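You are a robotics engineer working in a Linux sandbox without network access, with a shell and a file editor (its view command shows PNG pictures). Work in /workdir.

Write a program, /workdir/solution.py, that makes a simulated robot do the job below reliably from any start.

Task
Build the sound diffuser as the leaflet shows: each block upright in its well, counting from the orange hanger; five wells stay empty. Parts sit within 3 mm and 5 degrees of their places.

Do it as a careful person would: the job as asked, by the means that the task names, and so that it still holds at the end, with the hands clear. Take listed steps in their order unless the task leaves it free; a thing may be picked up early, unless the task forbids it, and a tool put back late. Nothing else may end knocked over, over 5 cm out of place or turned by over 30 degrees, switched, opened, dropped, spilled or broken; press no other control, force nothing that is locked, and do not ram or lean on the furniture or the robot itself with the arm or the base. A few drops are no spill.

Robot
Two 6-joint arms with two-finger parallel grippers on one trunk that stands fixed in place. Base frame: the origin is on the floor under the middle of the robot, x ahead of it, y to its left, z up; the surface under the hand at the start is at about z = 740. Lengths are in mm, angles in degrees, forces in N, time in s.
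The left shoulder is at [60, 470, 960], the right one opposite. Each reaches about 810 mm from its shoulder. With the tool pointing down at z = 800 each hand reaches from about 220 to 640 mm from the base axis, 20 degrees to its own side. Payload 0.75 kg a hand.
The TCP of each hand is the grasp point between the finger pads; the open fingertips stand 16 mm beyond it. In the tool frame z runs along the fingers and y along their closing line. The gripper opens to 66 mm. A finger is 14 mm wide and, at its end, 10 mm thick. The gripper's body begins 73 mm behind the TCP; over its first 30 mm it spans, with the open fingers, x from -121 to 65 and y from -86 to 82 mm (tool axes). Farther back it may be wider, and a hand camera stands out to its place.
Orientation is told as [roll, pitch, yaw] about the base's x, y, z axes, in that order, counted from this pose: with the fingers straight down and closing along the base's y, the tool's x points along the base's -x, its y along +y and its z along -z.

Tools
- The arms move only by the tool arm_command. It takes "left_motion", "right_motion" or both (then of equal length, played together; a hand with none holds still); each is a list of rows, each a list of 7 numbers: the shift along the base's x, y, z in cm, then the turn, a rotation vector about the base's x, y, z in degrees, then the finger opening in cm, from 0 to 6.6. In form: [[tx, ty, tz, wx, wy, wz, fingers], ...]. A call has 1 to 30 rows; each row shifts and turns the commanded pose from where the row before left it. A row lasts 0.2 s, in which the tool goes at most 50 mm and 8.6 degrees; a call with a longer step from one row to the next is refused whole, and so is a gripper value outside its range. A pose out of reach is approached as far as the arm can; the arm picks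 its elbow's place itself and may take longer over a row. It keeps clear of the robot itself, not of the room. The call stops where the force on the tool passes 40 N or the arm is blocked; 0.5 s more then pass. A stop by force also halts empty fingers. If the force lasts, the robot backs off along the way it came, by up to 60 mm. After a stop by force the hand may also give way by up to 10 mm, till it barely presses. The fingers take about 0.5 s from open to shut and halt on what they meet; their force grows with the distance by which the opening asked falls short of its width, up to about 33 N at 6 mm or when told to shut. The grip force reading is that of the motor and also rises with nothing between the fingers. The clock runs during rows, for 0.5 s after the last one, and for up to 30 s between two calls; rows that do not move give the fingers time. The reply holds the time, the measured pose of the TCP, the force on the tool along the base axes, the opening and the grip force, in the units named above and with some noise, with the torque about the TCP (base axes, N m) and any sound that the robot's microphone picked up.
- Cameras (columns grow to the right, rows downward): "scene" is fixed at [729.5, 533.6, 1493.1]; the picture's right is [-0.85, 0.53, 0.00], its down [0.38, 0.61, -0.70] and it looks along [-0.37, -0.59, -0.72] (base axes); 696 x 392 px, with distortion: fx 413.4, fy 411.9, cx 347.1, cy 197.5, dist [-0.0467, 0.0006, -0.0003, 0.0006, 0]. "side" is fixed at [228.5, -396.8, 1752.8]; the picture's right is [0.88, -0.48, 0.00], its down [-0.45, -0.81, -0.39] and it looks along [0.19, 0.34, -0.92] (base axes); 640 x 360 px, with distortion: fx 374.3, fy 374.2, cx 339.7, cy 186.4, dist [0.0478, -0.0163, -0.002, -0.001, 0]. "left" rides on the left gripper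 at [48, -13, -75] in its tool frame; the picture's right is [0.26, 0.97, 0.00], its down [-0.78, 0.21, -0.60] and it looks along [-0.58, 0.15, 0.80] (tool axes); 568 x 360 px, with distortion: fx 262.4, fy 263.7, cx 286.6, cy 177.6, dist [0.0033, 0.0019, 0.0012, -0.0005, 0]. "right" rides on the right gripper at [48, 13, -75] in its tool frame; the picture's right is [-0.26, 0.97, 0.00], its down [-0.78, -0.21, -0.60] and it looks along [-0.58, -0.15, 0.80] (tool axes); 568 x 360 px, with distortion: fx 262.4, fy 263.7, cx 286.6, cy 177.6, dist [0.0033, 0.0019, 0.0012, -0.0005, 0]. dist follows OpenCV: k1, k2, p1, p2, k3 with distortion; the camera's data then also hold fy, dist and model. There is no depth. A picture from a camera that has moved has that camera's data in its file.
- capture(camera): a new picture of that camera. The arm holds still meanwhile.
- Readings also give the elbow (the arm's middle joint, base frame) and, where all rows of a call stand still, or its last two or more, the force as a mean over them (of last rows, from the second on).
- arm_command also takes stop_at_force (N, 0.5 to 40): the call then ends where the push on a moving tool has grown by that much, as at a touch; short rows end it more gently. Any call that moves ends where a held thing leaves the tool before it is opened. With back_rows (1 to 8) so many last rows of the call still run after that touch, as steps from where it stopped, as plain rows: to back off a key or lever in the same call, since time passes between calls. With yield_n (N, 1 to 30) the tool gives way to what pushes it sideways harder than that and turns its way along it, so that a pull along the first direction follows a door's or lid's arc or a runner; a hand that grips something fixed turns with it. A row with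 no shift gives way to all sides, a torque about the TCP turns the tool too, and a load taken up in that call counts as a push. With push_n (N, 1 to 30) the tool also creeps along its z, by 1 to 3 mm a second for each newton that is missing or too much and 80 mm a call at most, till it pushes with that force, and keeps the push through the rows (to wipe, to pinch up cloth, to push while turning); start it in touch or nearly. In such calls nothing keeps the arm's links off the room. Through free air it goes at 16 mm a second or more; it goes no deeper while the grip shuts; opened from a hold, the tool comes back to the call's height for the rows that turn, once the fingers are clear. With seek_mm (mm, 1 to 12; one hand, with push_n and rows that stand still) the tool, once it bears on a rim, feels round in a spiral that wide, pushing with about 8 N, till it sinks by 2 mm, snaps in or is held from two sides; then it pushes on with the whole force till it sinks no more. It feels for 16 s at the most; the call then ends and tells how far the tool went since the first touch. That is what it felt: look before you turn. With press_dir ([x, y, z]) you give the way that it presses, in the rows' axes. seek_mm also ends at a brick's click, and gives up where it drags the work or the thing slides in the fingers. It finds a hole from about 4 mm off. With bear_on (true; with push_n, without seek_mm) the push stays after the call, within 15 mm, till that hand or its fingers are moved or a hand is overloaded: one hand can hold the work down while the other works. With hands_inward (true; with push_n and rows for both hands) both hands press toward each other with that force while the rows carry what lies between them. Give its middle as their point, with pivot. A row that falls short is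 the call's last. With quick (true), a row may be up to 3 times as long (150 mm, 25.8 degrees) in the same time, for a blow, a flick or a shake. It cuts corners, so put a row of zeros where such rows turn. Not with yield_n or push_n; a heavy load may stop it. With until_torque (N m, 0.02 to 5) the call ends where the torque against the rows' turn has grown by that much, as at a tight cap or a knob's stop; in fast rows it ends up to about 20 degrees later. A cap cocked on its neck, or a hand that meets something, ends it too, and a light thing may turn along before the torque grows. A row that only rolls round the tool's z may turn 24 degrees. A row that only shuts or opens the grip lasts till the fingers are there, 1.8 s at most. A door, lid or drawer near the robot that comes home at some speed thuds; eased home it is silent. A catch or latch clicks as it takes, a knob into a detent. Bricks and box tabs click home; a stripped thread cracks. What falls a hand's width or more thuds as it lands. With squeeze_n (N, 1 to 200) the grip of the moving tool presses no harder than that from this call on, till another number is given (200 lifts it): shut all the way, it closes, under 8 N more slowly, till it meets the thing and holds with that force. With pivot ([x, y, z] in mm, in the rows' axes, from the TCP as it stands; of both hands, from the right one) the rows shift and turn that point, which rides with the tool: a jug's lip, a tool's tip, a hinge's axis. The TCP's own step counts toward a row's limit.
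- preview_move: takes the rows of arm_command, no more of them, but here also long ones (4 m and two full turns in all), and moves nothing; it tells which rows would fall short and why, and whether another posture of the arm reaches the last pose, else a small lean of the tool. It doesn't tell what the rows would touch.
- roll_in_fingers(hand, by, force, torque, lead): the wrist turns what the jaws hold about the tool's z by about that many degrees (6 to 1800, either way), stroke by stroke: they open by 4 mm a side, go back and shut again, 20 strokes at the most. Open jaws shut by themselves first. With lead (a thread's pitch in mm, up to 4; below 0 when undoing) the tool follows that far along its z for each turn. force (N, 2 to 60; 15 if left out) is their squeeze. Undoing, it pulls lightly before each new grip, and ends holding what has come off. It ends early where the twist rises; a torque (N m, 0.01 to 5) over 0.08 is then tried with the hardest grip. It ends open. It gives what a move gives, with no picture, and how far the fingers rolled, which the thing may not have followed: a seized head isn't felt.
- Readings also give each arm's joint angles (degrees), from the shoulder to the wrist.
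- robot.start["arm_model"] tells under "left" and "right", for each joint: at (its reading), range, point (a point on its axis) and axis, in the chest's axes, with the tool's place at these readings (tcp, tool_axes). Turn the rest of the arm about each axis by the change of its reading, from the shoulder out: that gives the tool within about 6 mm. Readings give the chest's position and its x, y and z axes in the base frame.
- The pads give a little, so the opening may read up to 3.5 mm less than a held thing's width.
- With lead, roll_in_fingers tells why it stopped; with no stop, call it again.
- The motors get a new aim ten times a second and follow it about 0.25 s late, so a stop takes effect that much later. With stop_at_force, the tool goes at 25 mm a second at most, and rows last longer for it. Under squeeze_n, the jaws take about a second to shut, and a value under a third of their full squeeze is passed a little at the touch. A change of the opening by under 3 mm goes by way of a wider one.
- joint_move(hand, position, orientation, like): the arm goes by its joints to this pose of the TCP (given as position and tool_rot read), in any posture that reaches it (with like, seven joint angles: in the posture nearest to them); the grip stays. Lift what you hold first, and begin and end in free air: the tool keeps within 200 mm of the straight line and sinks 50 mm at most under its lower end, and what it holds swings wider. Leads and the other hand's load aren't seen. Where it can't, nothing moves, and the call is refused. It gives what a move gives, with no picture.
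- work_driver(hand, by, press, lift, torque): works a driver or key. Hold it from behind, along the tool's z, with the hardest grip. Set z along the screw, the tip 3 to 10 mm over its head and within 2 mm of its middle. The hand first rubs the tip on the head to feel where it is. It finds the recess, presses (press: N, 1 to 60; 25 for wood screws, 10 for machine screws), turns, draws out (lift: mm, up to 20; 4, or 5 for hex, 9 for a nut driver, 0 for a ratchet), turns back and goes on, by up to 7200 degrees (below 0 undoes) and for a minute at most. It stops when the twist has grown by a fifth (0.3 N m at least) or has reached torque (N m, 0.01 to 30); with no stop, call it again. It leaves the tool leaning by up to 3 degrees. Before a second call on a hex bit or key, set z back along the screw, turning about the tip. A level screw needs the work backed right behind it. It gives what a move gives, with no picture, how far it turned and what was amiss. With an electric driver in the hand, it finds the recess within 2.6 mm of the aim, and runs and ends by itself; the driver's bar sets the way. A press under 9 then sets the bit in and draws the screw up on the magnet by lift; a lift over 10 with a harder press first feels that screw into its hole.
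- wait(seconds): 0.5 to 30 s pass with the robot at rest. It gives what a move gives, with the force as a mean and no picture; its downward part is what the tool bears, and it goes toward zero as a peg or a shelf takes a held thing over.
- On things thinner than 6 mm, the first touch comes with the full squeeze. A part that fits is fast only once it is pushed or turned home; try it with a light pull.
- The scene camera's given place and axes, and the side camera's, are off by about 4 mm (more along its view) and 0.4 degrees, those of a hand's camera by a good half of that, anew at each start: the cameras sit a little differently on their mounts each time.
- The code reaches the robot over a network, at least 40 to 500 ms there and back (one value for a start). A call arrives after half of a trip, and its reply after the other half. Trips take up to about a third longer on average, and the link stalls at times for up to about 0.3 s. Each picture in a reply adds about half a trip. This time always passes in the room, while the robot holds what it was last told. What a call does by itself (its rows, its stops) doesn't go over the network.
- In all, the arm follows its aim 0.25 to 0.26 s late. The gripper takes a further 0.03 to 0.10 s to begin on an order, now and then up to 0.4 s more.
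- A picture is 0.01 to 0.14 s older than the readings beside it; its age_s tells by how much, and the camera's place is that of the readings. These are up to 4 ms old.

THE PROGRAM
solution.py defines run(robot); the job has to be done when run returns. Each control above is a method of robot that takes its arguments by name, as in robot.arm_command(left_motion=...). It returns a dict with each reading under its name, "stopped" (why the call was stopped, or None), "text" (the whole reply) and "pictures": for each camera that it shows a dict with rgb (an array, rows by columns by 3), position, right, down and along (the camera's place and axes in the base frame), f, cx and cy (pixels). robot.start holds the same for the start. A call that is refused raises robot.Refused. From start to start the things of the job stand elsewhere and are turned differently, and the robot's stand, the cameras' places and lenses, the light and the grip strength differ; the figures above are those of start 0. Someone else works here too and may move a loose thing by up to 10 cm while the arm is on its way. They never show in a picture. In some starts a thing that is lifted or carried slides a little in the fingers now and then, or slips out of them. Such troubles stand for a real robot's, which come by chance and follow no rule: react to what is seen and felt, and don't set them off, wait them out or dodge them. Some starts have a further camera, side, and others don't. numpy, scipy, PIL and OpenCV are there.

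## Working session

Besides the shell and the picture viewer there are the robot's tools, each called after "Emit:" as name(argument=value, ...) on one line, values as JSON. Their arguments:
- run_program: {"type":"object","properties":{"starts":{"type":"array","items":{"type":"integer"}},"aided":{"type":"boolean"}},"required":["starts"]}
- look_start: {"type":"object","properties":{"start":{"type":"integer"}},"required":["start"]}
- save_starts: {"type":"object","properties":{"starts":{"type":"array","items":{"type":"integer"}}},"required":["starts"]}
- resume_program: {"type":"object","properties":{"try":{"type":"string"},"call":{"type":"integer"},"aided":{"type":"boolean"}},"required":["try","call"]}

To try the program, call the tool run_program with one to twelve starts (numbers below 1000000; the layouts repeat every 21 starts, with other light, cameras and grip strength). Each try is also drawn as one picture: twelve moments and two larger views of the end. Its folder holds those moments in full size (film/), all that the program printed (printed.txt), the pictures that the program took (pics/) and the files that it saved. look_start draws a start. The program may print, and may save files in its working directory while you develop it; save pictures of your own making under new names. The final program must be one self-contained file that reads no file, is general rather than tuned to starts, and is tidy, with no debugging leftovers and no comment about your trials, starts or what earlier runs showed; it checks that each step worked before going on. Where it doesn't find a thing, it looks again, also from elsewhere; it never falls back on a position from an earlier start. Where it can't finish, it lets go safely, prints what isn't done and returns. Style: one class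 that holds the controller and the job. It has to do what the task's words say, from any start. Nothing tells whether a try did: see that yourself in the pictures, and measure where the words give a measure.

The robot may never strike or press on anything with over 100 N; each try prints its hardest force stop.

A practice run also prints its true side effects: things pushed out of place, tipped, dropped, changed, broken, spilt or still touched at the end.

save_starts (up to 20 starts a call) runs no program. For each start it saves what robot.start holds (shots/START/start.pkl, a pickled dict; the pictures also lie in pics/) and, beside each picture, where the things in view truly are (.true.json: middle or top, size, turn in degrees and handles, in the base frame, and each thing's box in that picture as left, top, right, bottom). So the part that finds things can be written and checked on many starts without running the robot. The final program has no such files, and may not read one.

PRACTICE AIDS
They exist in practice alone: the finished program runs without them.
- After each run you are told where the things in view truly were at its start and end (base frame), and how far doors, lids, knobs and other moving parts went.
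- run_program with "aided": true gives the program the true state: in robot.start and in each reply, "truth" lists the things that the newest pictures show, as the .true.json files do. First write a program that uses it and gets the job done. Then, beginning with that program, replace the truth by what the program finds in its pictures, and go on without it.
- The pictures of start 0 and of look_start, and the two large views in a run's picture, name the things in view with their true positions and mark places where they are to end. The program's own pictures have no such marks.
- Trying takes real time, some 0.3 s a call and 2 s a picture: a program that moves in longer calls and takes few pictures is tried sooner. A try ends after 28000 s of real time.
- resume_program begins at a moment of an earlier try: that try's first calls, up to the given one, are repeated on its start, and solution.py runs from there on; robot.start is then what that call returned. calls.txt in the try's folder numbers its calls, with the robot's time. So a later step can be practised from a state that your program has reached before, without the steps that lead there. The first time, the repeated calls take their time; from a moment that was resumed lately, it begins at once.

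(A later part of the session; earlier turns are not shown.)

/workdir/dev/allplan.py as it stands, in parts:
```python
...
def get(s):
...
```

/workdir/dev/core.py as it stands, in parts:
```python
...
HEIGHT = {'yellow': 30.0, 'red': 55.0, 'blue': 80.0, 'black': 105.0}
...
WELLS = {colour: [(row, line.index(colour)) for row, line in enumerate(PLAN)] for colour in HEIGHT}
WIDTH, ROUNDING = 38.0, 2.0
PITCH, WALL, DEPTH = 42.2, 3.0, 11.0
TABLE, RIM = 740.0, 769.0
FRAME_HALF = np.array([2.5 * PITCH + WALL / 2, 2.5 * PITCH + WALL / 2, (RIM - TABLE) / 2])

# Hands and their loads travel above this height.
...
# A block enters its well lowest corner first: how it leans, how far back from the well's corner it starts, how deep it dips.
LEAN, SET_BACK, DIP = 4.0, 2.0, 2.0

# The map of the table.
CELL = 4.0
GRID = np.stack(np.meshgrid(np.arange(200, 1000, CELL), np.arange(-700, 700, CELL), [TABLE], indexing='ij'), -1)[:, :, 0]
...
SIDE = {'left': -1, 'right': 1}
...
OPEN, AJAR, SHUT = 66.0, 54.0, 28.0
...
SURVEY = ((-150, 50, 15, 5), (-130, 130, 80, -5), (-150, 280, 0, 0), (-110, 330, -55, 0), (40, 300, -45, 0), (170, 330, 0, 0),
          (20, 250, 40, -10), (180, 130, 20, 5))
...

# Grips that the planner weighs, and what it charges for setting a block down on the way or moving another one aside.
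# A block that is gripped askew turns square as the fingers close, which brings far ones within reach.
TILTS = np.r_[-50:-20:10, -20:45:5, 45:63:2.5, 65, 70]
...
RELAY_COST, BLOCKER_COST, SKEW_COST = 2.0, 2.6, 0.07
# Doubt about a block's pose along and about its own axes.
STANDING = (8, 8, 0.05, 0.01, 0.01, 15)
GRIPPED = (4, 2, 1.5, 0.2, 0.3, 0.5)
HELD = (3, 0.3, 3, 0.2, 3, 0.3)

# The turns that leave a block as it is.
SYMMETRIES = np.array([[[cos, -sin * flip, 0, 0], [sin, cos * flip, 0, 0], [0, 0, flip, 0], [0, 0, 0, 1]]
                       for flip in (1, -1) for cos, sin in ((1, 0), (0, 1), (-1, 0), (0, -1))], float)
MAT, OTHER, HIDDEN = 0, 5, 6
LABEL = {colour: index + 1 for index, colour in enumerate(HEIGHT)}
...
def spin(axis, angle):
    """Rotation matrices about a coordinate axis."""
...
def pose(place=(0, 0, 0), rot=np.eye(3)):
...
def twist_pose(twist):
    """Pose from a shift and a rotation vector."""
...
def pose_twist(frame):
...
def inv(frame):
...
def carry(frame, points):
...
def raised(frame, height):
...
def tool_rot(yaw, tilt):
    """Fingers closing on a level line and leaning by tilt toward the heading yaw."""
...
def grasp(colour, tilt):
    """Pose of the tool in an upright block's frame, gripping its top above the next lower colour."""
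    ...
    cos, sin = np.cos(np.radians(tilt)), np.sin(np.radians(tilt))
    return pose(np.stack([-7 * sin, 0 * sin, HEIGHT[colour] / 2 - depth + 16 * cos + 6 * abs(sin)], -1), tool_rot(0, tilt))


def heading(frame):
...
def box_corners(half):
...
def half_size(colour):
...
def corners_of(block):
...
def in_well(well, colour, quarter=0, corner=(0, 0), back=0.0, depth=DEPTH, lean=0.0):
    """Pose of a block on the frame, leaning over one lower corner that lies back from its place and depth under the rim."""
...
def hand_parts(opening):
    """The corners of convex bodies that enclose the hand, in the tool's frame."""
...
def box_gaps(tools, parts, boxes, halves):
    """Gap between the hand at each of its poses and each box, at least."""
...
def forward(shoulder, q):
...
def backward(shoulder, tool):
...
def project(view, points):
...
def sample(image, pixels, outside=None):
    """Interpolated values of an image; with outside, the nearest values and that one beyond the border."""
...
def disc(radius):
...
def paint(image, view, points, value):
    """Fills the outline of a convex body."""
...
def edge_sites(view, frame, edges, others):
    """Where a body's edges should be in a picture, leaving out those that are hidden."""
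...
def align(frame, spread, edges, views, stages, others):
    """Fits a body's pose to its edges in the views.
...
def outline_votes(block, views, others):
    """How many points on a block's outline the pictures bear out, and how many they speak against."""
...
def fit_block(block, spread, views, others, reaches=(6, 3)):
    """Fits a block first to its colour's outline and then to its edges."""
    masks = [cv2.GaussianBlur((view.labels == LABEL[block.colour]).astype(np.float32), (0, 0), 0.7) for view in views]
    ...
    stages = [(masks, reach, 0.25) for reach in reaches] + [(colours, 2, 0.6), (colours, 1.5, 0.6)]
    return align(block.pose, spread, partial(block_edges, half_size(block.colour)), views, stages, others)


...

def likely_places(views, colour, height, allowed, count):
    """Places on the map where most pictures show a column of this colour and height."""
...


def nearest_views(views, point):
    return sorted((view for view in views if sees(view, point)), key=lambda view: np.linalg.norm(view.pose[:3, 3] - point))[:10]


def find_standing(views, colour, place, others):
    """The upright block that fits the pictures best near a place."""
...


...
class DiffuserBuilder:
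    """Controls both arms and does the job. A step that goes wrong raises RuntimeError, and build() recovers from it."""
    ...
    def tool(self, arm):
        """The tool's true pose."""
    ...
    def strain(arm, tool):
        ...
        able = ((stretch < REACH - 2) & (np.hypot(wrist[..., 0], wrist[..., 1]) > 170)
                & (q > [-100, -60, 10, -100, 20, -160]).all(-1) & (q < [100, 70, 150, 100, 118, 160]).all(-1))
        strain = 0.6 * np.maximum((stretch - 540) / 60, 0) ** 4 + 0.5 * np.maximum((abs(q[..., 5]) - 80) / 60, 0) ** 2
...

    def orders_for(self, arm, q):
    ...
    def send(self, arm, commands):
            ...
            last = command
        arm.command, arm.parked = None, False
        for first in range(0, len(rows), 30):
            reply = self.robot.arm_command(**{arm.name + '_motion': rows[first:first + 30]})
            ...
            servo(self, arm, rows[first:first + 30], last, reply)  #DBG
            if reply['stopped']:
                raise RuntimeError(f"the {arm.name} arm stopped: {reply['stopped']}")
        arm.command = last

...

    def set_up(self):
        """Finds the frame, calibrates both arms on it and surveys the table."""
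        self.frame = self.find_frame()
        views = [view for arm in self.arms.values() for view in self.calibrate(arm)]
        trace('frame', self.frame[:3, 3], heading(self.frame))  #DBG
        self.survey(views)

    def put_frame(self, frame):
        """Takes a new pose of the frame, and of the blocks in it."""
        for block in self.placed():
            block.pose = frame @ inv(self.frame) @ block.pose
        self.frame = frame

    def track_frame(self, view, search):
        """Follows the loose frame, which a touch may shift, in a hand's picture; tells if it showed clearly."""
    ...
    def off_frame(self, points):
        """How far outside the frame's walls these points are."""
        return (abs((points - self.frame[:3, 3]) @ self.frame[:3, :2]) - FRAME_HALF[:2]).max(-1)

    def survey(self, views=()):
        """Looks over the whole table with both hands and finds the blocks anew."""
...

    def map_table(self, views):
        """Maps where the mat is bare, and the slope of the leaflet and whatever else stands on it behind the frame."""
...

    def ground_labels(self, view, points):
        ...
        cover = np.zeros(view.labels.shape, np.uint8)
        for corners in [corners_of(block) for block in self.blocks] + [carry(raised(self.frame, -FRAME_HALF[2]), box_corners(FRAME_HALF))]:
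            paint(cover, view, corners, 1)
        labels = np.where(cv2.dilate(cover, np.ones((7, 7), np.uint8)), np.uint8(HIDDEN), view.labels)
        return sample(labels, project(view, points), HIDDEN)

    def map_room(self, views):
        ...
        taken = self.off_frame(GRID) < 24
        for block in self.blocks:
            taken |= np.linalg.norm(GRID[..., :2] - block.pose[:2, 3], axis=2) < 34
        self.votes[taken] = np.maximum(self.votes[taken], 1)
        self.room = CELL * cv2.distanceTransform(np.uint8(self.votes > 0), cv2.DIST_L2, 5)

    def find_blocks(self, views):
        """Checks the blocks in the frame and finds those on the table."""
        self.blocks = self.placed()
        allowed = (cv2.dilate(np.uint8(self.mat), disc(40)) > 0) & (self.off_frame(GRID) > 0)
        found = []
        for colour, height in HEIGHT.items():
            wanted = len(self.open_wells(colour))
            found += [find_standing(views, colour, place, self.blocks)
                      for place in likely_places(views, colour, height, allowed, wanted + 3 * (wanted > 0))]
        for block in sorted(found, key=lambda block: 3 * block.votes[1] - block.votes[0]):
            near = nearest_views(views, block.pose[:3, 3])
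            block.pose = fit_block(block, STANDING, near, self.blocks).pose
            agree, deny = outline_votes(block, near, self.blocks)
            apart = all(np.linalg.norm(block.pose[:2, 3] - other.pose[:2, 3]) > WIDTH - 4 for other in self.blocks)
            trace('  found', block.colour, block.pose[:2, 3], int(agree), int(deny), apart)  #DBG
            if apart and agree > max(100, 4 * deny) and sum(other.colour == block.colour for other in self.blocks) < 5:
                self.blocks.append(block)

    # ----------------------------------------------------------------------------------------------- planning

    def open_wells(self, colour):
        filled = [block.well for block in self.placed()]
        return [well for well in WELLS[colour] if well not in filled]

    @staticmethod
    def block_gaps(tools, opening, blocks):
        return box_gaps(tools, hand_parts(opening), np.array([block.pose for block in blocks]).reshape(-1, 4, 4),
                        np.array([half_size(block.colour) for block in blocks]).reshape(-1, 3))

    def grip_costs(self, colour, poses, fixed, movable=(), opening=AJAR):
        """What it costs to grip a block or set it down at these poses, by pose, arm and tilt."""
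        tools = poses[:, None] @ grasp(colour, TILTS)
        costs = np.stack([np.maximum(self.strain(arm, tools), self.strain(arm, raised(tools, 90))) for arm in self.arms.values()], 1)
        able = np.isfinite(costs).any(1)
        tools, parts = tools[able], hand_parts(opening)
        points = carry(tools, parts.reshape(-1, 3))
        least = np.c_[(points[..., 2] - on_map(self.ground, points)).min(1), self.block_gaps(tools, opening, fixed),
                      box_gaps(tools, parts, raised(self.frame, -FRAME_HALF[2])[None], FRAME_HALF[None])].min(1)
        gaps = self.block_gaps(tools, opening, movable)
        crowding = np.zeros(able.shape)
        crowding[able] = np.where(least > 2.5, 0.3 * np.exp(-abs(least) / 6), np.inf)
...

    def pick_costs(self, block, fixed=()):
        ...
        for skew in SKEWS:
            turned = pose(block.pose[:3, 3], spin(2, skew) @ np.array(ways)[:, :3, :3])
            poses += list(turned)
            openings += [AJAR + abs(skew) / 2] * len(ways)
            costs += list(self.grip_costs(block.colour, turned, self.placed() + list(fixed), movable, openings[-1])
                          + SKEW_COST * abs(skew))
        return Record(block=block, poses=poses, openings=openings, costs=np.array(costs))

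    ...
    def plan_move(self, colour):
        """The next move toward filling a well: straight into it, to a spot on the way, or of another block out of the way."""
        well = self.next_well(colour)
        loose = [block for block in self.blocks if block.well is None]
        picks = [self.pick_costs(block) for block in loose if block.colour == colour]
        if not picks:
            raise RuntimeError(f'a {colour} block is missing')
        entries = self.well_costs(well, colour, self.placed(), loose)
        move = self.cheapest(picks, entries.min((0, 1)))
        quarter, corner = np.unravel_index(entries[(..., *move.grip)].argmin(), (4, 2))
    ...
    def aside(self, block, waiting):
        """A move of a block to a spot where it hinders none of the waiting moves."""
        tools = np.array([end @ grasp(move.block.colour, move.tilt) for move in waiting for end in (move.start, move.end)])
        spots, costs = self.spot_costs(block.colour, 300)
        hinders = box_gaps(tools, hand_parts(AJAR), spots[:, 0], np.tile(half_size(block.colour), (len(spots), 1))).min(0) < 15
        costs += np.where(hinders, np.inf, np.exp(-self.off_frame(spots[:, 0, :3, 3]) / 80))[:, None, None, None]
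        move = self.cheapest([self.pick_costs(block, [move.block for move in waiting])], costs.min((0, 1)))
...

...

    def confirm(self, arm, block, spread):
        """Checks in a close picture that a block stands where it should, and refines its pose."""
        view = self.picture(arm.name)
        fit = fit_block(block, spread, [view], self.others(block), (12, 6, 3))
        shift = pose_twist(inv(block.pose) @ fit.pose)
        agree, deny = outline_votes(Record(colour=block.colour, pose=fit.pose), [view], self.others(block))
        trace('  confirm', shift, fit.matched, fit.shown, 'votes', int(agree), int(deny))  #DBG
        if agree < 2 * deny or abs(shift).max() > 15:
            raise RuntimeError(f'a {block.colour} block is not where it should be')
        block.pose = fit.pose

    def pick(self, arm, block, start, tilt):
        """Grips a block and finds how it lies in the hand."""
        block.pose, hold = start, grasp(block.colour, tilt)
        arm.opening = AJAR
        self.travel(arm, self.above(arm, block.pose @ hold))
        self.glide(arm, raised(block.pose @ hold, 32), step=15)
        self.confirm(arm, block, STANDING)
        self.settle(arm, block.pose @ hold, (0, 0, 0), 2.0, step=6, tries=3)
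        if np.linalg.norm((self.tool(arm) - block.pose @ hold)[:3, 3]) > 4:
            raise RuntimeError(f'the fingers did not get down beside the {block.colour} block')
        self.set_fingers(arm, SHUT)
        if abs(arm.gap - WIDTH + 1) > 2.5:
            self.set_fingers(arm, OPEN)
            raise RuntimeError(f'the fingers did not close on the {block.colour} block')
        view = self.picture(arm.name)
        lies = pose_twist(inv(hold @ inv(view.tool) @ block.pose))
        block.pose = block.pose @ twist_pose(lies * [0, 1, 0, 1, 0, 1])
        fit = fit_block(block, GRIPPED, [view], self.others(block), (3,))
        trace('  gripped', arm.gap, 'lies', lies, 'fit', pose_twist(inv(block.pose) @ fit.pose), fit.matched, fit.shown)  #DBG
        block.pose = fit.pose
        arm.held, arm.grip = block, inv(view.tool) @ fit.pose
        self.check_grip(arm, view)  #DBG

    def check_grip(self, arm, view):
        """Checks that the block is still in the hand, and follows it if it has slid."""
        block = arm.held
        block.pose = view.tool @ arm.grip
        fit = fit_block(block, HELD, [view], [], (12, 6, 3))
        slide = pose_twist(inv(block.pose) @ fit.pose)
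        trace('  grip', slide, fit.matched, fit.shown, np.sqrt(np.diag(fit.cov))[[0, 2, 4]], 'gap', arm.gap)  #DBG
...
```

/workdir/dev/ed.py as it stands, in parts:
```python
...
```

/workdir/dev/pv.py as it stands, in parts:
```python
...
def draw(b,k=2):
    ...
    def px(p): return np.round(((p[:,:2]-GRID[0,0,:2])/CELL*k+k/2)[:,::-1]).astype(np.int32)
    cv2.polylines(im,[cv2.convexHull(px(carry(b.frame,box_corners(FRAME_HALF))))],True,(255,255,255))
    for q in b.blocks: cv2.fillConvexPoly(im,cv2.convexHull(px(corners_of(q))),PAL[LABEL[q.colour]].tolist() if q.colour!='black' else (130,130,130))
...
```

```bash
cd /workdir/dev; cat > sl.py <<'E'
from dv import *
def servo_log(run):
    R=[]
    with open(f'../runs/{run}/servo.pkl','rb') as f:
        while True:
            try: R.append(pickle.load(f))
            except EOFError: return R
if __name__=='__main__':
    run,a,b=sys.argv[1],int(sys.argv[2]),int(sys.argv[3])
    for call,arm,rows,last,q,read,drag,lead,force,tq,load,gap,gf,t in servo_log(run):
        sh=np.array([60,-470*SIDE[arm],960.])
        if a<=call<=b: print(call,arm,len(rows),'cmd',backward(sh,last).round(1),'q',q.round(1),'drag',drag.astype(int),'lead',lead.round(1),'F',force,gap,t)
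E
python sl.py 013_start11 108 110; python sl.py 013_start11 90 91; python -c "
import pickle; d=pickle.load(open('/workdir/shots/9/start.pkl','rb')); m=d['arm_model']['right']
print([j['range'] for j in (m['joints'] if 'joints' in m else m)])"; cat > z.py <<'E'
from sl import *
X=[]
for r in glob.glob('../runs/01[234]_*/servo.pkl'):
    for call,arm,rows,last,q,read,drag,lead,force,tq,load,gap,gf,t in servo_log(r.split('/')[2]):
        if q[1]>66: X.append((backward(np.array([60,-470*SIDE[arm],960.]),last)[1],q[1],drag[1],lead[1],np.hypot(*force[:2]),force[2]))
X=np.array(sorted(X)); print(X[::max(1,len(X)//25)].round(1))
E
python z.py
```

```text
108 left 9 cmd [-38.3  64.4  39.3  13.7  29.9 -20.2] q [-37.9  65.4  39.9  13.6  30.4 -19.7] drag [-1  1 -1  1 -1 -1] lead [-0.   0.2  0.5  0.3 -0.  -0.5] F [-13.1  11.7   4. ] 54.4 274.2
110 left 9 cmd [-38.3  68.1  38.3  15.   27.4 -21.8] q [-38.   69.2  38.5  14.9  28.2 -21.8] drag [-1  1 -1  1 -1 -1] lead [-0.1  0.3  0.6  0.2 -0.1 -0.4] F [-14.6  12.9   4.2] 54.4 277.2
91 left 9 cmd [-39.4  65.4  38.9  49.4  47.9 105.6] q [-39.2  66.7  38.9  49.   48.3 105.9] drag [-1  1  1  1 -1 -1] lead [-0.   0.5  0.5  0.  -0.  -0.2] F [-11.3  10.    4. ] 54.2 222.7
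[[65.4 66.6  1.   0.4  6.3  2.6]
 [65.4 66.7  1.   0.5 15.1  4. ]
 [68.1 69.2  1.   0.3 19.5  4.2]]Traceback (most recent call last):
  File "<string>", line 3, in <module>
    print([j['range'] for j in (m['joints'] if 'joints' in m else m)])
           ~^^^^^^^^^
TypeError: string indices must be integers, not 'str'
```

```bash
cd /workdir/dev; python -c "
import pickle; d=pickle.load(open('/workdir/shots/9/start.pkl','rb')); m=d['arm_model']['right']
print(str(m)[:900])"; python - <<'E'
from ed import *
sub('a',"""    return pose(np.stack([-7 * sin, 0 * sin, HEIGHT[colour] / 2 - depth + 16 * cos + 6 * abs(sin)], -1), tool_rot(0, tilt))""",
"""    back = 7 * sin + np.clip(0.6 * (np.asarray(tilt) - 30), 0, 9)
    return pose(np.stack([-back, 0 * back, HEIGHT[colour] / 2 - depth + 16 * cos + 6 * abs(sin)], -1), tool_rot(0, tilt))""")
sub('d',"""            turned = pose(block.pose[:3, 3], spin(2, skew) @ np.array(ways)[:, :3, :3])
""","""            turned = pose(block.pose[:3, 3], spin(2, skew) @ np.array(ways)[:, :3, :3]) @ pose((0.3 * abs(skew), 0, 0))
""",
"""                          + SKEW_COST * abs(skew))""","""                          + SKEW_COST * abs(skew) * np.where(TILTS < 0, 10, 1))""")
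sub('c',"(q < [100, 70, 150,","(q < [100, 69.5, 150,")
E
python build.py; (python allplan.py 5 2 3 6 > o1.txt 2>&1 &  python allplan.py 20 4 11 9 > o2.txt 2>&1; wait); cat o1.txt o2.txt
```

```text
{'at': [51.21, 13.2, 0.0, 81.56, 0.26, 86.48, 50.79], 'range': [[-175.0, 175.0], [-104.0, 70.0], [0.0, 0.0], [2.0, 178.0], [-175.0, 175.0], [-105.0, 126.0], [-175.0, 175.0]], 'point': [[60.0, -470.0, -48.1], [60.0, -470.0, 0.0], [60.0, -470.0, 0.0], [139.2, -371.4, 278.5], [264.1, -216.1, 261.9], [326.5, -138.4, 253.6], [324.7, -139.8, 148.8]], 'axis': [[0.0, 0.0, 1.0], [-0.7795, 0.6265, 0.0], [0.0, 0.0, 0.0], [-0.7795, 0.6265, 0.0], [0.6243, 0.7768, -0.083], [-0.7792, 0.6267, 0.0046], [-0.0171, -0.014, -0.9998]], 'slides': [False, False, False, False, False, False, False], 'tcp': [323.2, -141.2, 53.9], 'tool_axes': [[-0.9998, -0.0061, 0.0164], [-0.0063, 0.9999, -0.0139], [-0.0163, -0.014, -0.9998]]}
5 20 moves 24 aside 1 tilts -5..52 cpu 33
2 20 moves 24 aside 1 tilts -5..52 cpu 48
3 20 moves 24 aside 1 tilts -50..50 cpu 51
6 20 moves 24 aside 2 tilts -50..47 cpu 74
   FAIL a black block is missing 19
20 19 moves 26 aside 2 tilts 0..60 cpu 64
    wells [(2, 0)] stuck []
4 20 moves 25 aside 1 tilts 0..52 cpu 57
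11 20 moves 24 aside 1 tilts -50..57 cpu 54
9 20 moves 22 aside 1 tilts -20..55 cpu 33
```

```bash
cd /workdir/dev; cat > z.py <<'E'
from vv import *
from allplan import get
import collections
R=[]
for run,s in (('013_start9',9),('013_start10',10),('013_start11',11),('013_start12',12),('014_start13',13),('014_start14',14),('012_start4',4),('012_start5',5),('012_start6',6),('012_start8',8)):
    b=get(s); N=[]
    for f in sorted(glob.glob(f'../runs/{run}/views/*.pkl')):
        v,fr,B,A=undump(f)
        if len(B)<20 or v.name not in SIDE: continue
        b.blocks,b.frame=B,fr
        P=GRID[(b.room>10)&(np.linalg.norm(GRID[...,:2]-v.tool[:2,3],axis=2)<170)]
        L=b.ground_labels(v,P); N.append(int(((L>=1)&(L<=4)).sum()))
    print(run,N)
    d,V=undump(sorted(glob.glob(f'../runs/{run}/survey_*.pkl'))[0]); fr=d['frame']
    if s in (9,10,13,4):
        g=np.dstack([*np.meshgrid(np.arange(170,-170,-1.),np.arange(170,-170,-1.),indexing='ij'),np.zeros((340,340))])
        R.append(np.vstack([sample(v.rgb,project(v,carry(fr,g.reshape(-1,3)).reshape(g.shape))) for v in (V[0],V[12])]))
cv2.imwrite('z.png',np.hstack(R)[...,::-1])
E
python z.py
```

```text
013_start9 [35, 24, 1, 2, 0, 20, 27, 20, 1, 2, 1, 0, 3, 13, 10, 10, 5, 0, 0, 4, 0, 0, 0, 0]
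013_start10 [12, 18, 4, 0, 0, 0, 0, 0, 0, 0, 0]
013_start11 [0, 0, 0, 0, 1]
013_start12 [4, 2, 0, 1, 0, 28, 1, 1, 1, 1, 11, 18, 9, 6, 7, 16, 5, 10, 5, 14]
014_start13 [17, 66, 75, 71, 58, 0, 0, 0, 0, 0, 0]
014_start14 [0, 57, 62, 43, 47, 0, 0, 0, 0, 0, 0, 0, 0, 0, 0, 0, 4, 3, 2, 4, 0, 71, 68, 76, 94, 2, 0, 0, 0, 0, 0]
012_start4 [2, 6, 0, 10, 0, 0, 0, 0, 6, 6, 0, 1, 0, 2, 1]
012_start5 [22, 25, 5, 4, 4, 3, 3, 6, 4, 0, 3, 8, 9, 10, 1, 2, 2, 15, 0, 0, 0, 0, 0, 7, 17, 3, 0, 0, 10, 2, 4, 4, 0]
012_start6 [15, 21, 21, 18, 18, 19, 14]
012_start8 [4, 6, 41, 51, 0, 9, 5, 3, 1, 0, 0]
```

View /workdir/dev/z.png

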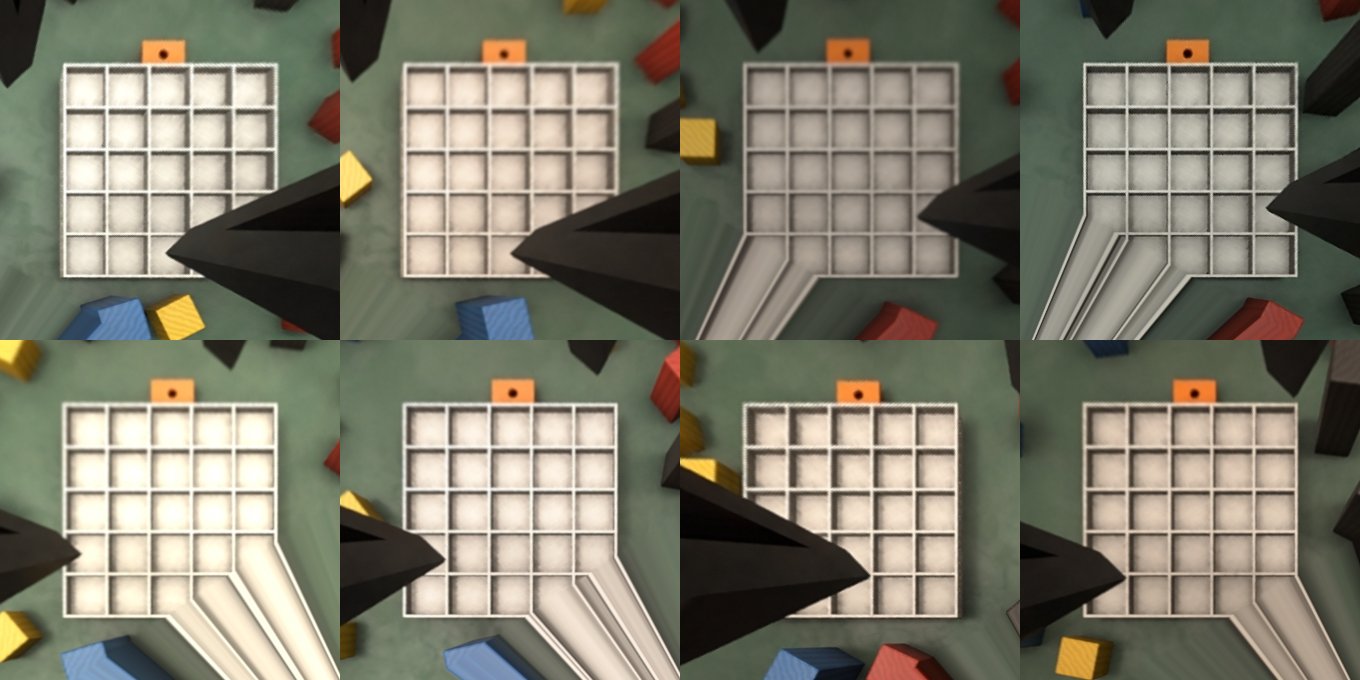

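```bash
cd /workdir/dev; cp -r src src_ctx3; python - <<'E'
from ed import *
sub('a',"""FRAME_HALF = np.array([2.5 * PITCH + WALL / 2, 2.5 * PITCH + WALL / 2, (RIM - TABLE) / 2])
""","""# The frame and its hanger as boxes; the frame's origin lies at the height of its rim.
FRAME_CENTRES = np.array([(0, 0, -14.5), (119, 0, -14.5)])
FRAME_HALVES = np.array([(107, 107, 14.5), (12, 21, 14.5)])
""",
"""STANDING = (8, 8, 0.05, 0.01, 0.01, 15)
GRIPPED = (4, 2, 1.5, 0.2, 0.3, 0.5)
HELD = (3, 0.3, 3, 0.2, 3, 0.3)
""","""STANDING = (8, 8, 0.5, 0.01, 0.01, 15)
FALLEN = (8, 8, 8, 10, 10, 10)
GRIPPED = (4, 2, 2, 0.2, 0.3, 0.5)
HELD = (3, 0.3, 3, 0.2, 3, 0.3)
SEATED = (1.5, 1.5, 5, 3, 3, 2)
""")
sub('b','''    """Fits a block first to its colour's outline and then to its edges."""''','''    """Fits a block first to its colour's outline and then to its edges; sure tells if the pictures bear the fit out."""''',
"""    return align(block.pose, spread, partial(block_edges, half_size(block.colour)), views, stages, others)
""","""    edges = partial(block_edges, half_size(block.colour))
    fit = align(block.pose, spread, edges, views, stages, others)
    sites = [(view, edge_sites(view, fit.pose, edges, others)) for view in views]
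    inner = np.array([label for view, site in sites for label in sample(view.labels, site[1] - 2.5 * site[2], HIDDEN)])
    fit.coloured = (inner == LABEL[block.colour]).sum() / max((inner != HIDDEN).sum(), 1)  #DBG
    fit.sure = (inner == LABEL[block.colour]).sum() > 0.7 * (inner != HIDDEN).sum() and fit.matched > max(12, 0.45 * fit.shown)
    return fit
""")
cut('b',"def likely_places(","def nearest_views",'''def likely_places(views, colour, heights, allowed, count):
    """Places on the map where most pictures show this colour at all these heights."""
    levels = []
    for z in heights:
        labels = np.array([sample(view.labels, project(view, GRID[allowed] + [0, 0, z]), HIDDEN) for view in views])
        levels.append(worth_of(colour)[labels].sum(0) / ((labels != HIDDEN).sum(0) + 1.5))
    score = np.zeros(allowed.shape, np.float32)
    score[allowed] = np.min(levels, 0) + levels[-1]
    score = cv2.blur(score, (7, 7))
    for _ in range(count):
        best = GRID[np.unravel_index(score.argmax(), score.shape)]
        if score.max() < 0.1:
            break
        yield best + [0, 0, np.mean(heights)]
        score[np.linalg.norm(GRID - best, axis=2) < 30] = -1


''')
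sub('b',"def likely_places(",'''def worth_of(colour):
    """How much each label speaks for a block of this colour."""
    worth = np.zeros(HIDDEN + 1, np.float32)
    worth[[LABEL[colour], MAT, OTHER]] = 1, -2, -1
    return worth


def likely_places(''')
cut('b',"def find_standing(",None,'''def likeness(views, colour, poses):
    """How well the pictures' colours agree with a block at each of these poses."""
    probes = np.array([way for way in product((-1, 0, 1), repeat=3) if any(way[:2])]) * (half_size(colour) - 2)
    return sum(worth_of(colour)[sample(view.labels, project(view, carry(poses, probes)), HIDDEN)].sum(1) for view in views)


def fitted(colour, start, spread, views, others):
    block = Record(colour=colour, pose=start, well=None, spread=spread)
    block.pose = fit_block(block, spread, views, others).pose
    block.votes = outline_votes(block, views, others)
    return block


def find_standing(views, colour, place, others):
    """The upright block that fits the pictures best near a place."""
    centre = np.r_[place[:2], TABLE + HEIGHT[colour] / 2]
    views = nearest_views(views, centre)
    tries = twist_pose([(*(centre + (x, y, 0)), 0, 0, yaw) for x, y, yaw in product(*[np.arange(-8, 9, 2)] * 2, range(0, 90, 10))])
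    return fitted(colour, tries[likeness(views, colour, tries).argmax()], STANDING, views, others)


def find_fallen(views, colour, place, others, rng):
    """The block in any pose that fits the pictures best near a place, by a narrowing random search."""
    views = nearest_views(views, place)
    lying = rng.random(3000) < 0.75
    best = pose(place + np.outer(~lying, (0, 0, HEIGHT[colour] - WIDTH)) / 2, spin(2, rng.uniform(0, 180, 3000)) @ spin(1, 90.0 * lying))
    for scale, count, keep in ((10, 2, 30), (5, 100, 20), (3, 100, 10), (1.5, 100, 3), (0.8, 100, 1)):
        tries = (best[:, None] @ twist_pose(scale * rng.normal(size=(len(best) * count, 6))).reshape(-1, count, 4, 4)).reshape(-1, 4, 4)
        tries = tries[carry(tries, box_corners(half_size(colour)))[..., 2].min(1) > TABLE - 2 - scale]
        best = tries[np.argsort(-likeness(views, colour, tries))[:keep]]
    return fitted(colour, best[0], FALLEN, views, others)
''')
sub('c',"""        arm.command, arm.parked = None, False
""","""        arm.parked = False
""",
"""            if reply['stopped']:
                raise""","""            if reply['stopped']:
                arm.command = forward(arm.shoulder, self.orders_for(arm, arm.q))
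                raise""",
"""        return (abs((points - self.frame[:3, 3]) @ self.frame[:3, :2]) - FRAME_HALF[:2]).max(-1)""",
"""        return abs((points - self.frame[:3, 3]) @ self.frame[:3, :2]).max(-1) - FRAME_HALVES[0, 0]""",
"""        for corners in [corners_of(block) for block in self.blocks] + [carry(raised(self.frame, -FRAME_HALF[2]), box_corners(FRAME_HALF))]:
            paint(cover, view, corners, 1)
""","""        for block in self.blocks:
            paint(cover, view, corners_of(block), 1)
        for centre, half in zip(FRAME_CENTRES, FRAME_HALVES):
            paint(cover, view, carry(self.frame, centre + box_corners(half)), 1)
""")
cut('c',"    def set_up(self)","    def put_frame",'''    def set_up(self):
        """Finds the frame, calibrates both arms on it and surveys the table."""
        self.frame = self.find_frame()
        views = [view for arm in self.arms.values() for view in self.calibrate(arm)]
        if abs(pose_twist(inv(self.frame) @ self.find_frame())).max() > 12:
            raise RuntimeError('the frame was moved while the arms were calibrated on it')
        ways = self.frame @ SYMMETRIES[:4]
        tabs = carry(ways, FRAME_CENTRES[1] + box_corners((4, 13, 0)) + [0, 0, 11])
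        colours = np.array([sample(view.rgb, project(view, tabs)) for view in views], float)
        self.frame = ways[np.median((-np.diff(colours)).min(-1), axis=(0, 2)).argmax()]
        trace('frame', self.frame[:3, 3], heading(self.frame), np.median((-np.diff(colours)).min(-1), axis=(0, 2)))  #DBG
        self.survey(views)

''')
cut('c',"    def survey(self","    def map_table",'''    def look_round(self):
        """Pictures of the whole table from both hands, from other postures each time."""
        views, stray = [], 0 if self.mat is None else 30
        for arm in sorted(self.arms.values(), key=lambda arm: arm.parked):
            for ahead, aside, yaw, tilt in SURVEY + stray * self.rng.uniform(-1, 1, (len(SURVEY), 4)) * [1, 1, 0.6, 0.2]:
                target = np.array([self.frame[0, 3] + ahead, self.frame[1, 3] / 2 - arm.side * aside, TABLE])
                views.append(self.look_at(arm, target, yaw * arm.side, tilt, 1030))
        return [view for view in views if view is not None]

    def survey(self, views):
        """Finds the loose blocks anew, and looks again while some are missing."""
        self.blocks = self.placed()
        for _ in range(3):
            views = views + self.look_round()
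            self.map_table(views)
            self.find_blocks(views)
            self.map_room(views)
            trace('survey', [sum(block.colour == colour for block in self.blocks) for colour in HEIGHT])  #DBG
            dump('survey', (self, views))  #DBG
            if not any(map(self.missing, HEIGHT)):
                return
            views = []

    def missing(self, colour):
        return len(WELLS[colour]) - sum(block.colour == colour for block in self.blocks)

''')
cut('c',"    def find_blocks(self",None,'''    def find_blocks(self, views):
        """Finds the missing blocks: first those that stand on the table, then any that have fallen."""
        near_mat, free = cv2.dilate(np.uint8(self.mat), disc(40)) > 0, self.off_frame(GRID) > 0
        self.accept(views, [find_standing(views, colour, place, self.blocks) for colour, height in HEIGHT.items() if self.missing(colour)
                            for place in likely_places(views, colour, (5, height / 2, height - 4), near_mat & free, 8)])
        for colour in filter(self.missing, HEIGHT):
            rest = [Record(**{**vars(view), 'labels': view.labels.copy()}) for view in views]
            for view, block in product(rest, self.blocks):
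                if block.colour == colour:
                    paint(view.labels, view, corners_of(block), HIDDEN)
            places = [*likely_places(rest, colour, (8, 28), near_mat & free, 4),
                      *likely_places(rest, colour, (35, 46), self.off_frame(GRID) < 25, 3)]
            self.accept(views, [find_fallen(rest, colour, place, self.blocks, self.rng) for place in places])

    def accept(self, views, candidates):
        """Takes up those of the candidate blocks that the pictures bear out, the best first."""
        for block in sorted(candidates, key=lambda block: 3 * block.votes[1] - block.votes[0]):
            block = fitted(block.colour, block.pose, block.spread, nearest_views(views, block.pose[:3, 3]), self.blocks)
            core = carry(block.pose, box_corners(half_size(block.colour) - 10))
            apart = all((abs(carry(inv(other.pose), core)) > half_size(other.colour)).any(1).all() for other in self.blocks)
            trace('  found', block.colour, block.pose[:3, 3], block.pose[2, :3], np.int32(block.votes), apart)  #DBG
            if apart and block.votes[0] > max(100, 4 * block.votes[1]) and self.missing(block.colour):
                self.blocks.append(block)

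    def check_room(self, view, place):
        """Checks that nothing new has come to the table round a place."""
        labels = self.ground_labels(view, GRID[(self.room > 10) & (np.linalg.norm(GRID[..., :2] - place[:2], axis=2) < 130)])
        trace('  strangers', np.isin(labels, list(LABEL.values())).sum(), (labels == OTHER).sum(), (labels == MAT).sum())  #DBG
        if ((labels != MAT) & (labels != HIDDEN)).sum() > 80:
            raise RuntimeError('something on the table has been moved')

    def inspect(self, arm):
        """Looks into the frame from above and forgets the blocks that are not in their wells; tells if all were."""
        self.locate_frame(arm)
        views = [self.look_at(arm, self.frame[:3, 3] + (x, y, 0), yaw * arm.side, 10, 990) for x, y, yaw in INSPECTION]
        views, placed = [view for view in views if view is not None], self.placed()
        for block in placed:
            fit = fit_block(block, SEATED, views, self.others(block), (4,))
            off = pose_twist(inv(block.pose) @ fit.pose)
            trace('  inspect', block.colour, block.well, off, fit.matched, fit.shown, '%.2f' % fit.coloured)  #DBG
            if fit.shown > 30 and not (fit.sure and (abs(off) < [3, 3, 4, 5, 5, 5]).all()):
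                self.blocks = self.others(block)
        return len(placed) == len(self.placed())
''')
sub('a',"""# Grips that the planner""","""# Looks down between the blocks in the frame: where at, and with what heading.
INSPECTION = ((-60, 60, 20), (-60, -60, 20), (60, -60, 45), (60, 60, 45))

# Grips that the planner""")
sub('d',"box_gaps(tools, parts, raised(self.frame, -FRAME_HALF[2])[None], FRAME_HALF[None])","box_gaps(tools, parts, self.frame @ pose(FRAME_CENTRES), FRAME_HALVES)",
"""        well = self.next_well(colour)
        loose = [block for block in self.blocks if block.well is None]
""","""        loose = [block for block in self.blocks if block.well is None]
        for block in loose:
            if self.off_frame(corners_of(block)).min() < 0 and block.spread == FALLEN:
                return self.aside(block, [])
        well = self.next_well(colour)
""",
"""        tools = np.array([end @ grasp(move.block.colour, move.tilt) for move in waiting for end in (move.start, move.end)])
""","""        tools = np.reshape([end @ grasp(move.block.colour, move.tilt) for move in waiting for end in (move.start, move.end)], (-1, 4, 4))
""",
"""        hinders = box_gaps(tools, hand_parts(AJAR), spots[:, 0], np.tile(half_size(block.colour), (len(spots), 1))).min(0) < 15
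""","""        hinders = (box_gaps(tools, hand_parts(AJAR), spots[:, 0], np.tile(half_size(block.colour), (len(spots), 1))) < 15).any(0)
""")
cut('d',"    def confirm(self",None,'''    def confirm(self, arm, block, spread):
        """Checks in a close picture that a block is where it should be; returns its pose."""
        fit = fit_block(block, spread, [self.picture(arm.name)], self.others(block), (12, 6, 3))
        shift = pose_twist(inv(block.pose) @ fit.pose)
        trace('  confirm', shift, fit.matched, fit.shown, '%.2f' % fit.coloured)  #DBG
        if not fit.sure or abs(shift).max() > 15:
            raise RuntimeError(f'a {block.colour} block is not where it should be')
        return fit.pose

    def pick(self, move):
        """Grips a block and finds how it lies in the hand."""
        arm, block, hold = move.arm, move.block, grasp(move.block.colour, move.tilt)
        squared = inv(block.pose) @ move.start
        arm.opening = move.opening
        self.travel(arm, self.above(arm, move.start @ hold))
        self.check_room(self.picture(arm.name), move.start[:3, 3])
        self.glide(arm, raised(move.start @ hold, 34), step=15)
        block.pose = self.confirm(arm, block, block.spread) @ squared
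        self.settle(arm, block.pose @ hold, (0, 0, 0), 2.0, step=6, tries=4)
        if np.linalg.norm((self.tool(arm) - block.pose @ hold)[:3, 3]) > 4:
            raise RuntimeError(f'the fingers did not get down beside the {block.colour} block')
        self.set_fingers(arm, SHUT)
        if not self.holds(arm):
            raise RuntimeError(f'the fingers did not close on the {block.colour} block')
        view = self.picture(arm.name)
        lies = pose_twist(inv(hold @ inv(view.tool) @ block.pose))
        block.pose = block.pose @ twist_pose(lies * [0, 1, 0, 1, 0, 1])
        fit = fit_block(block, GRIPPED, [view], self.others(block))
        trace('  gripped', arm.gap, 'lies', lies, 'fit', pose_twist(inv(block.pose) @ fit.pose), fit.matched, fit.shown)  #DBG
        arm.held, arm.grip, arm.hold = block, inv(view.tool) @ fit.pose, move.grip
        self.check_grip(arm, view)

    @staticmethod
    def holds(arm):
        return abs(arm.gap - WIDTH + 1) < 2.5

    def check_grip(self, arm, view):
        """Checks that the block is still in the hand, and follows it if it has slid; tells if it has."""
        block, best = arm.held, None
        block.pose = view.tool @ arm.grip
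        for attempt in range(8):
            start = block.pose @ twist_pose(min(attempt, 1.5) * self.rng.normal(size=6) * HELD * [1, 0, 1, 0, 1, 0])
            fit = fit_block(Record(colour=block.colour, pose=start), HELD, [view], [], (12, 6, 3))
            if best is None or (fit.sure, fit.matched) > (best.sure, best.matched):
                best = fit
            if best.sure and best.matched > 0.8 * best.shown:
                break
        slide = np.linalg.norm(carry(best.pose - block.pose, box_corners(half_size(block.colour) * [0, 0, 1])), axis=1).max()
        trace('  grip', pose_twist(inv(block.pose) @ best.pose), best.matched, best.shown, '%.2f' % best.coloured, attempt, 'slide %.1f' % slide, 'SLID' * int(best.sure and slide > 1.5))  #DBG
        if not self.holds(arm):
            raise RuntimeError(f'the {block.colour} block has slipped out of the fingers')
        if best.sure and slide > 1.5:
            block.pose, arm.grip = best.pose, inv(view.tool) @ best.pose
        return best.sure and slide > 1.5

    def release(self, arm, rest, spread):
        """Lets go of a block that should come to rest at this pose; returns the pose that it is seen to have."""
        block, arm.held = arm.held, None
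        self.set_fingers(arm, AJAR)
        block.pose, block.spread = rest, STANDING
        self.glide(arm, raised(self.tool(arm), 34), step=8)
        return self.confirm(arm, block, spread)

    def set_down(self, arm, spot):
        """Stands the held block on the table."""
        block = arm.held
        self.travel(arm, self.above(arm, spot @ inv(arm.grip)))
        view = self.picture(arm.name)
        self.check_grip(arm, view)
        self.check_room(view, spot[:3, 3])
        for _ in range(3):
            self.settle(arm, raised(spot @ inv(arm.grip), 10), arm.grip[:3, 3], 2.5, step=12, tries=2)
            if not self.check_grip(arm, self.picture(arm.name)):
                break
        for _ in range(3):
            height = corners_of(block)[:, 2].min() - TABLE
            if height > 0.5 and arm.force[2] < 9:
                self.shift(arm, (0, 0, -height - 1.5))
                trace('  set down', pose_twist(inv(spot) @ block.pose), 'F', arm.force)  #DBG
        block.pose = self.release(arm, spot, STANDING)

    def insert(self, arm, well, quarter, corner):
        """Dips the block's lowest corner into the well, slides it to the well's corner and lowers it along the walls."""
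        block, seat = arm.held, in_well(well, arm.held.colour, quarter)
        tip = carry(inv(seat), [seat[:3, 3] + np.r_[corner, -1] * half_size(block.colour)])

        def tool(back, depth, lean):
            return self.frame @ in_well(well, block.colour, quarter, corner, back, depth, lean) @ inv(arm.grip)

        def tip_back():
            return (carry(seat, tip) - carry(inv(self.frame) @ block.pose, tip))[0, :2] * corner

        def tip_depth():
            return -carry(inv(self.frame) @ block.pose, tip)[0, 2]

        def state(tag):  #DBG
            trace('  ', tag, 'back', tip_back(), 'depth %.1f' % tip_depth(), 'rot', pose_twist(block.pose @ inv(self.frame @ seat))[3:], 'F', arm.force)  #DBG

        self.locate_frame(arm)
        self.travel(arm, self.above(arm, tool(0, 0, 0)))
        beside = [HEIGHT[other.colour] - DEPTH for other in self.placed() if abs(np.subtract(other.well, well)).max() == 1]
        for _ in range(3 if beside else 0):
            self.settle(arm, tool(0, -max(beside) - 12, 0), carry(arm.grip, tip)[0], 2.0, step=12, tries=3)
            if not self.check_grip(arm, self.picture(arm.name)):
                break
        self.glide(arm, tool(0, -14, 0), step=10)
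        state('low')  #DBG
        if tip_depth() < -22 and arm.force[2] > 9:
            raise RuntimeError(f'the {block.colour} block met something on its way down')
        for _ in range(10):
            across = spin(2, arm.q[0] + 90)[:, 0]
            across *= np.sign(across @ self.frame[:3, :2] @ corner)
            shares = abs(across @ self.frame[:3, :2])
            back = SET_BACK + 2 * (shares - 0.7)
            self.glide(arm, tool(back + 2 * shares, -12, LEAN), tool(back, -3.5, LEAN), step=4)
            state('hover')  #DBG
            self.check_grip(arm, self.picture(arm.name))
            turned = pose_twist(self.tool(arm) @ inv(tool(back, 0, LEAN)))[3:]
            if abs(tip_back() - back).max() > 1.4 or abs(turned).max() > 0.9 or tip_depth() > 0:
                continue
            for _ in range(4):
                if tip_depth() < DIP - 0.5 and arm.force[2] < 9:
                    self.shift(arm, (0, 0, tip_depth() - DIP))
                    state('dip')  #DBG
            if tip_depth() > DIP - 1.5:
                self.shift(arm, across * min(((tip_back() + 2.6) / shares).max(), 8))
                state('slide')  #DBG
                self.shift(arm, 1.5 * across + (0, 0, tip_depth() - DEPTH + 1))
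                state('down')  #DBG
                if tip_depth() > 0.6 * DEPTH:
                    break
            self.glide(arm, tool(0, -12, LEAN), learn=0)
        else:
            raise RuntimeError(f'the {block.colour} block did not go into its well')
        self.glide(arm, tool(0, DEPTH - 1, 0.5), learn=0)
        state('upright')  #DBG
        block.well = well
        seen = self.release(arm, self.frame @ seat, SEATED)
        if seen[2, 3] > block.pose[2, 3] + 5 or seen[2, 2] < np.cos(np.radians(5)):
            block.well, block.pose, block.spread = None, seen, FALLEN

    # ------------------------------------------------------------------------------------------------ the job

    def fill(self):
        """Fills the wells colour by colour."""
        for colour in HEIGHT:
            for _ in range(40):
                if self.open_wells(colour):
                    move = self.plan_move(colour)
                    trace('MOVE', move.block.colour, move.arm.name, 'tilt', move.tilt, 'open', move.opening, 'from', move.start[:2, 3].round(), round(heading(move.start)), 'to', (move.well, move.corner) if move.well else move.end[:2, 3].round(), round(heading(move.end)), 'cost %.1f' % move.cost)  #DBG
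                    self.pick(move)
                    if move.well is None:
                        self.set_down(move.arm, move.end)
                    else:
                        self.insert(move.arm, move.well, move.quarter, move.corner)
            if self.open_wells(colour):
                raise RuntimeError(f'the {colour} blocks make no progress')

    def free_hands(self):
        """Draws the hands back after a trouble, and stands a block that is still held on the table."""
        for arm in self.arms.values():
            if arm.command is not None and not arm.parked:
                self.set_fingers(arm, SHUT if arm.held is not None else max(arm.opening, AJAR + 6))
                if arm.held is not None and not self.holds(arm):
                    self.blocks, arm.held, arm.opening = self.others(arm.held), None, AJAR
                self.glide(arm, raised(self.above(arm, self.tool(arm)), 10), learn=0)
                self.jump(arm, arm.q)
                if arm.held is not None:
                    spots, costs = self.spot_costs(arm.held.colour, 300)
                    self.set_down(arm, spots.reshape(-1, 4, 4)[costs[(..., *arm.hold)].argmin()])

    def active_arm(self):
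        return min(self.arms.values(), key=lambda arm: arm.parked)

    def build(self):
        """Does the job; after a trouble it looks at everything anew and goes on from there."""
        done = False
        for _ in range(TROUBLES):
            try:
                self.free_hands()
                if self.mat is None:
                    self.set_up()
                else:
                    self.inspect(self.active_arm())
                    self.survey([])
                self.fill()
                done = self.inspect(self.active_arm())
            except (RuntimeError, self.robot.Refused) as trouble:
                print(f'Trouble: {trouble}.')
                trace('TROUBLE', trouble)  #DBG
            if done:
                break
        self.finish()
        if done:
            print('The diffuser is complete.')
        else:
            print('Not done: these wells (row, column) are not filled:', {colour: self.open_wells(colour) for colour in HEIGHT})

    def finish(self):
        """Leaves both hands empty and clear of the table."""
        for _ in range(3):
            try:
                self.free_hands()
                for arm in self.arms.values():
                    self.park(arm)
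                return
            except (RuntimeError, self.robot.Refused) as trouble:
                print(f'Trouble: {trouble}.')


def run(robot):
    DiffuserBuilder(robot).build()
''')
sub('a',"LEAN, SET_BACK, DIP = 4.0, 2.0, 2.0","LEAN, SET_BACK, DIP = 4.0, 2.0, 2.5",
"""# The map of the table.""","""# How often the job is taken up again after a trouble.
TROUBLES = 16

# The map of the table.""")
E
sed -i 's/box_corners(FRAME_HALF)/box_corners(FRAME_HALVES[0])/' pv.py; rm b_*.pkl; python build.py dev; cat > z.py <<'E'
from allplan import *
import dbg
for s in (9,13):
    d,V=undump(sorted(glob.glob(f'../runs/*_start{s}/survey_*.pkl'))[0]); b=builder(d); old=b.blocks; b.blocks=[]; t=time.process_time(); b.find_blocks(V); print(len(b.blocks),time.process_time()-t, np.round([k.pose[2,3]-TABLE-HEIGHT[k.colour]/2 for k in b.blocks],1))
    b.blocks=[k for k in b.blocks if not(k.colour in('red','black') and k.pose[0,3]<400)]; dbg.S['quiet']=False
    import core; fs=core.find_standing; core.find_standing=lambda *a: Record(colour='red',pose=pose((0,0,0)),spread=STANDING,votes=(0,0))
    t=time.process_time()
    try: b.find_blocks(V)
    finally: core.find_standing=fs
    print(len(b.blocks),time.process_time()-t); dbg.S['quiet']=True
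E
python z.py 2>&1 | grep -v "\[0. 0. 0.\]"
```

```text
20 22.470754575 [-0.5 -0.6 -0.8 -0.5 -0.6 -0.5 -0.4 -0.4 -0.6 -0.1 -0.5 -0.4 -0.7 -0.1 -0.6 -0.5 -0.5 -0.7 -0.5 -0.1]
   0   found red [ 1.58 -2.33  0.05] [-0.  0.  1.] [  0 247] True
   0   found red [ 1.58 -2.33  0.05] [-0.  0.  1.] [  0 247] True
   0   found red [ 1.58 -2.33  0.05] [-0.  0.  1.] [  0 247] True
   0   found red [ 1.58 -2.33  0.05] [-0.  0.  1.] [  0 247] True
   0   found red [ 1.58 -2.33  0.05] [-0.  0.  1.] [  0 247] True
   0   found red [ 1.58 -2.33  0.05] [-0.  0.  1.] [  0 247] True
   0   found red [ 1.58 -2.33  0.05] [-0.  0.  1.] [  0 247] True
   0   found red [ 1.58 -2.33  0.05] [-0.  0.  1.] [  0 247] True
   0   found red [ 1.58 -2.33  0.05] [-0.  0.  1.] [  0 247] True
   0   found red [ 1.58 -2.33  0.05] [-0.  0.  1.] [  0 247] True
   0   found red [ 1.58 -2.33  0.05] [-0.  0.  1.] [  0 247] True
   0   found red [ 1.58 -2.33  0.05] [-0.  0.  1.] [  0 247] True
   0   found red [ 1.58 -2.33  0.05] [-0.  0.  1.] [  0 247] True
   0   found red [ 1.58 -2.33  0.05] [-0.  0.  1.] [  0 247] True
   0   found red [ 1.58 -2.33  0.05] [-0.  0.  1.] [  0 247] True
   0   found red [ 322.9  -227.16  766.99] [-0.    0.01  1.  ] [583  10] True
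   0   found red [ 322.89 -227.14  767.02] [-0.01 -0.    1.  ] [0 0] False
   0   found red [ 798.43 -170.66  791.4 ] [-0.65 -0.34  0.68] [ 50 122] True
   0   found red [ 322.1  -235.19  760.39] [-0.99  0.03 -0.16] [ 42 149] False
   0   found black [ 252.67 -227.76  749.9 ] [-0.94 -0.35 -0.  ] [267 119] True
   0   found black [252.4   92.17 749.6 ] [-0.94 -0.34  0.  ] [332 108] True
   0   found black [245.77 -17.24 767.15] [-0.94 -0.33  0.03] [122 153] True
   0   found black [ 240.59 -181.67  762.15] [-0.99  0.15 -0.01] [ 90 192] True
19 17.06255759
20 20.790022318 [-0.4 -0.2 -0.8 -0.6 -0.8 -0.1 -0.2 -0.7  0.2 -0.1 -0.9 -0.6 -1.  -0.4 -1.4  0.   0.3 -0.5 -0.2 -0.6]
   0   found red [ 2.42  1.63 -0.12] [-0. -0.  1.] [  0 263] True
   0   found red [ 2.42  1.63 -0.12] [-0. -0.  1.] [  0 263] True
   0   found red [ 2.42  1.63 -0.12] [-0. -0.  1.] [  0 263] True
   0   found red [ 2.42  1.63 -0.12] [-0. -0.  1.] [  0 263] True
   0   found red [ 2.42  1.63 -0.12] [-0. -0.  1.] [  0 263] True
   0   found red [ 2.42  1.63 -0.12] [-0. -0.  1.] [  0 263] True
   0   found red [ 2.42  1.63 -0.12] [-0. -0.  1.] [  0 263] True
   0   found red [ 2.42  1.63 -0.12] [-0. -0.  1.] [  0 263] True
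   0   found red [ 2.42  1.63 -0.12] [-0. -0.  1.] [  0 263] True
   0   found red [ 2.42  1.63 -0.12] [-0. -0.  1.] [  0 263] True
   0   found red [ 2.42  1.63 -0.12] [-0. -0.  1.] [  0 263] True
   0   found red [ 2.42  1.63 -0.12] [-0. -0.  1.] [  0 263] True
   0   found red [ 2.42  1.63 -0.12] [-0. -0.  1.] [  0 263] True
   0   found red [ 2.42  1.63 -0.12] [-0. -0.  1.] [  0 263] True
   0   found red [306.02  69.97 766.77] [0.   0.01 1.  ] [300  12] True
   0   found red [305.91  69.99 766.8 ] [-0.02  0.    1.  ] [0 0] False
   0   found red [774.24  64.32 793.71] [-0.73  0.42 -0.54] [ 69 125] True
   0   found black [353.27 -62.54 792.03] [-0. -0.  1.] [568  42] True
   0   found black [ 355.48 -129.78  791.64] [-0.  0.  1.] [552  12] True
   0   found black [250.78 -65.77 750.11] [-0.94 -0.34  0.  ] [356 133] True
   0   found black [248.   -28.71 752.04] [-0.94 -0.34 -0.01] [265 154] True
20 13.757346436000006
```

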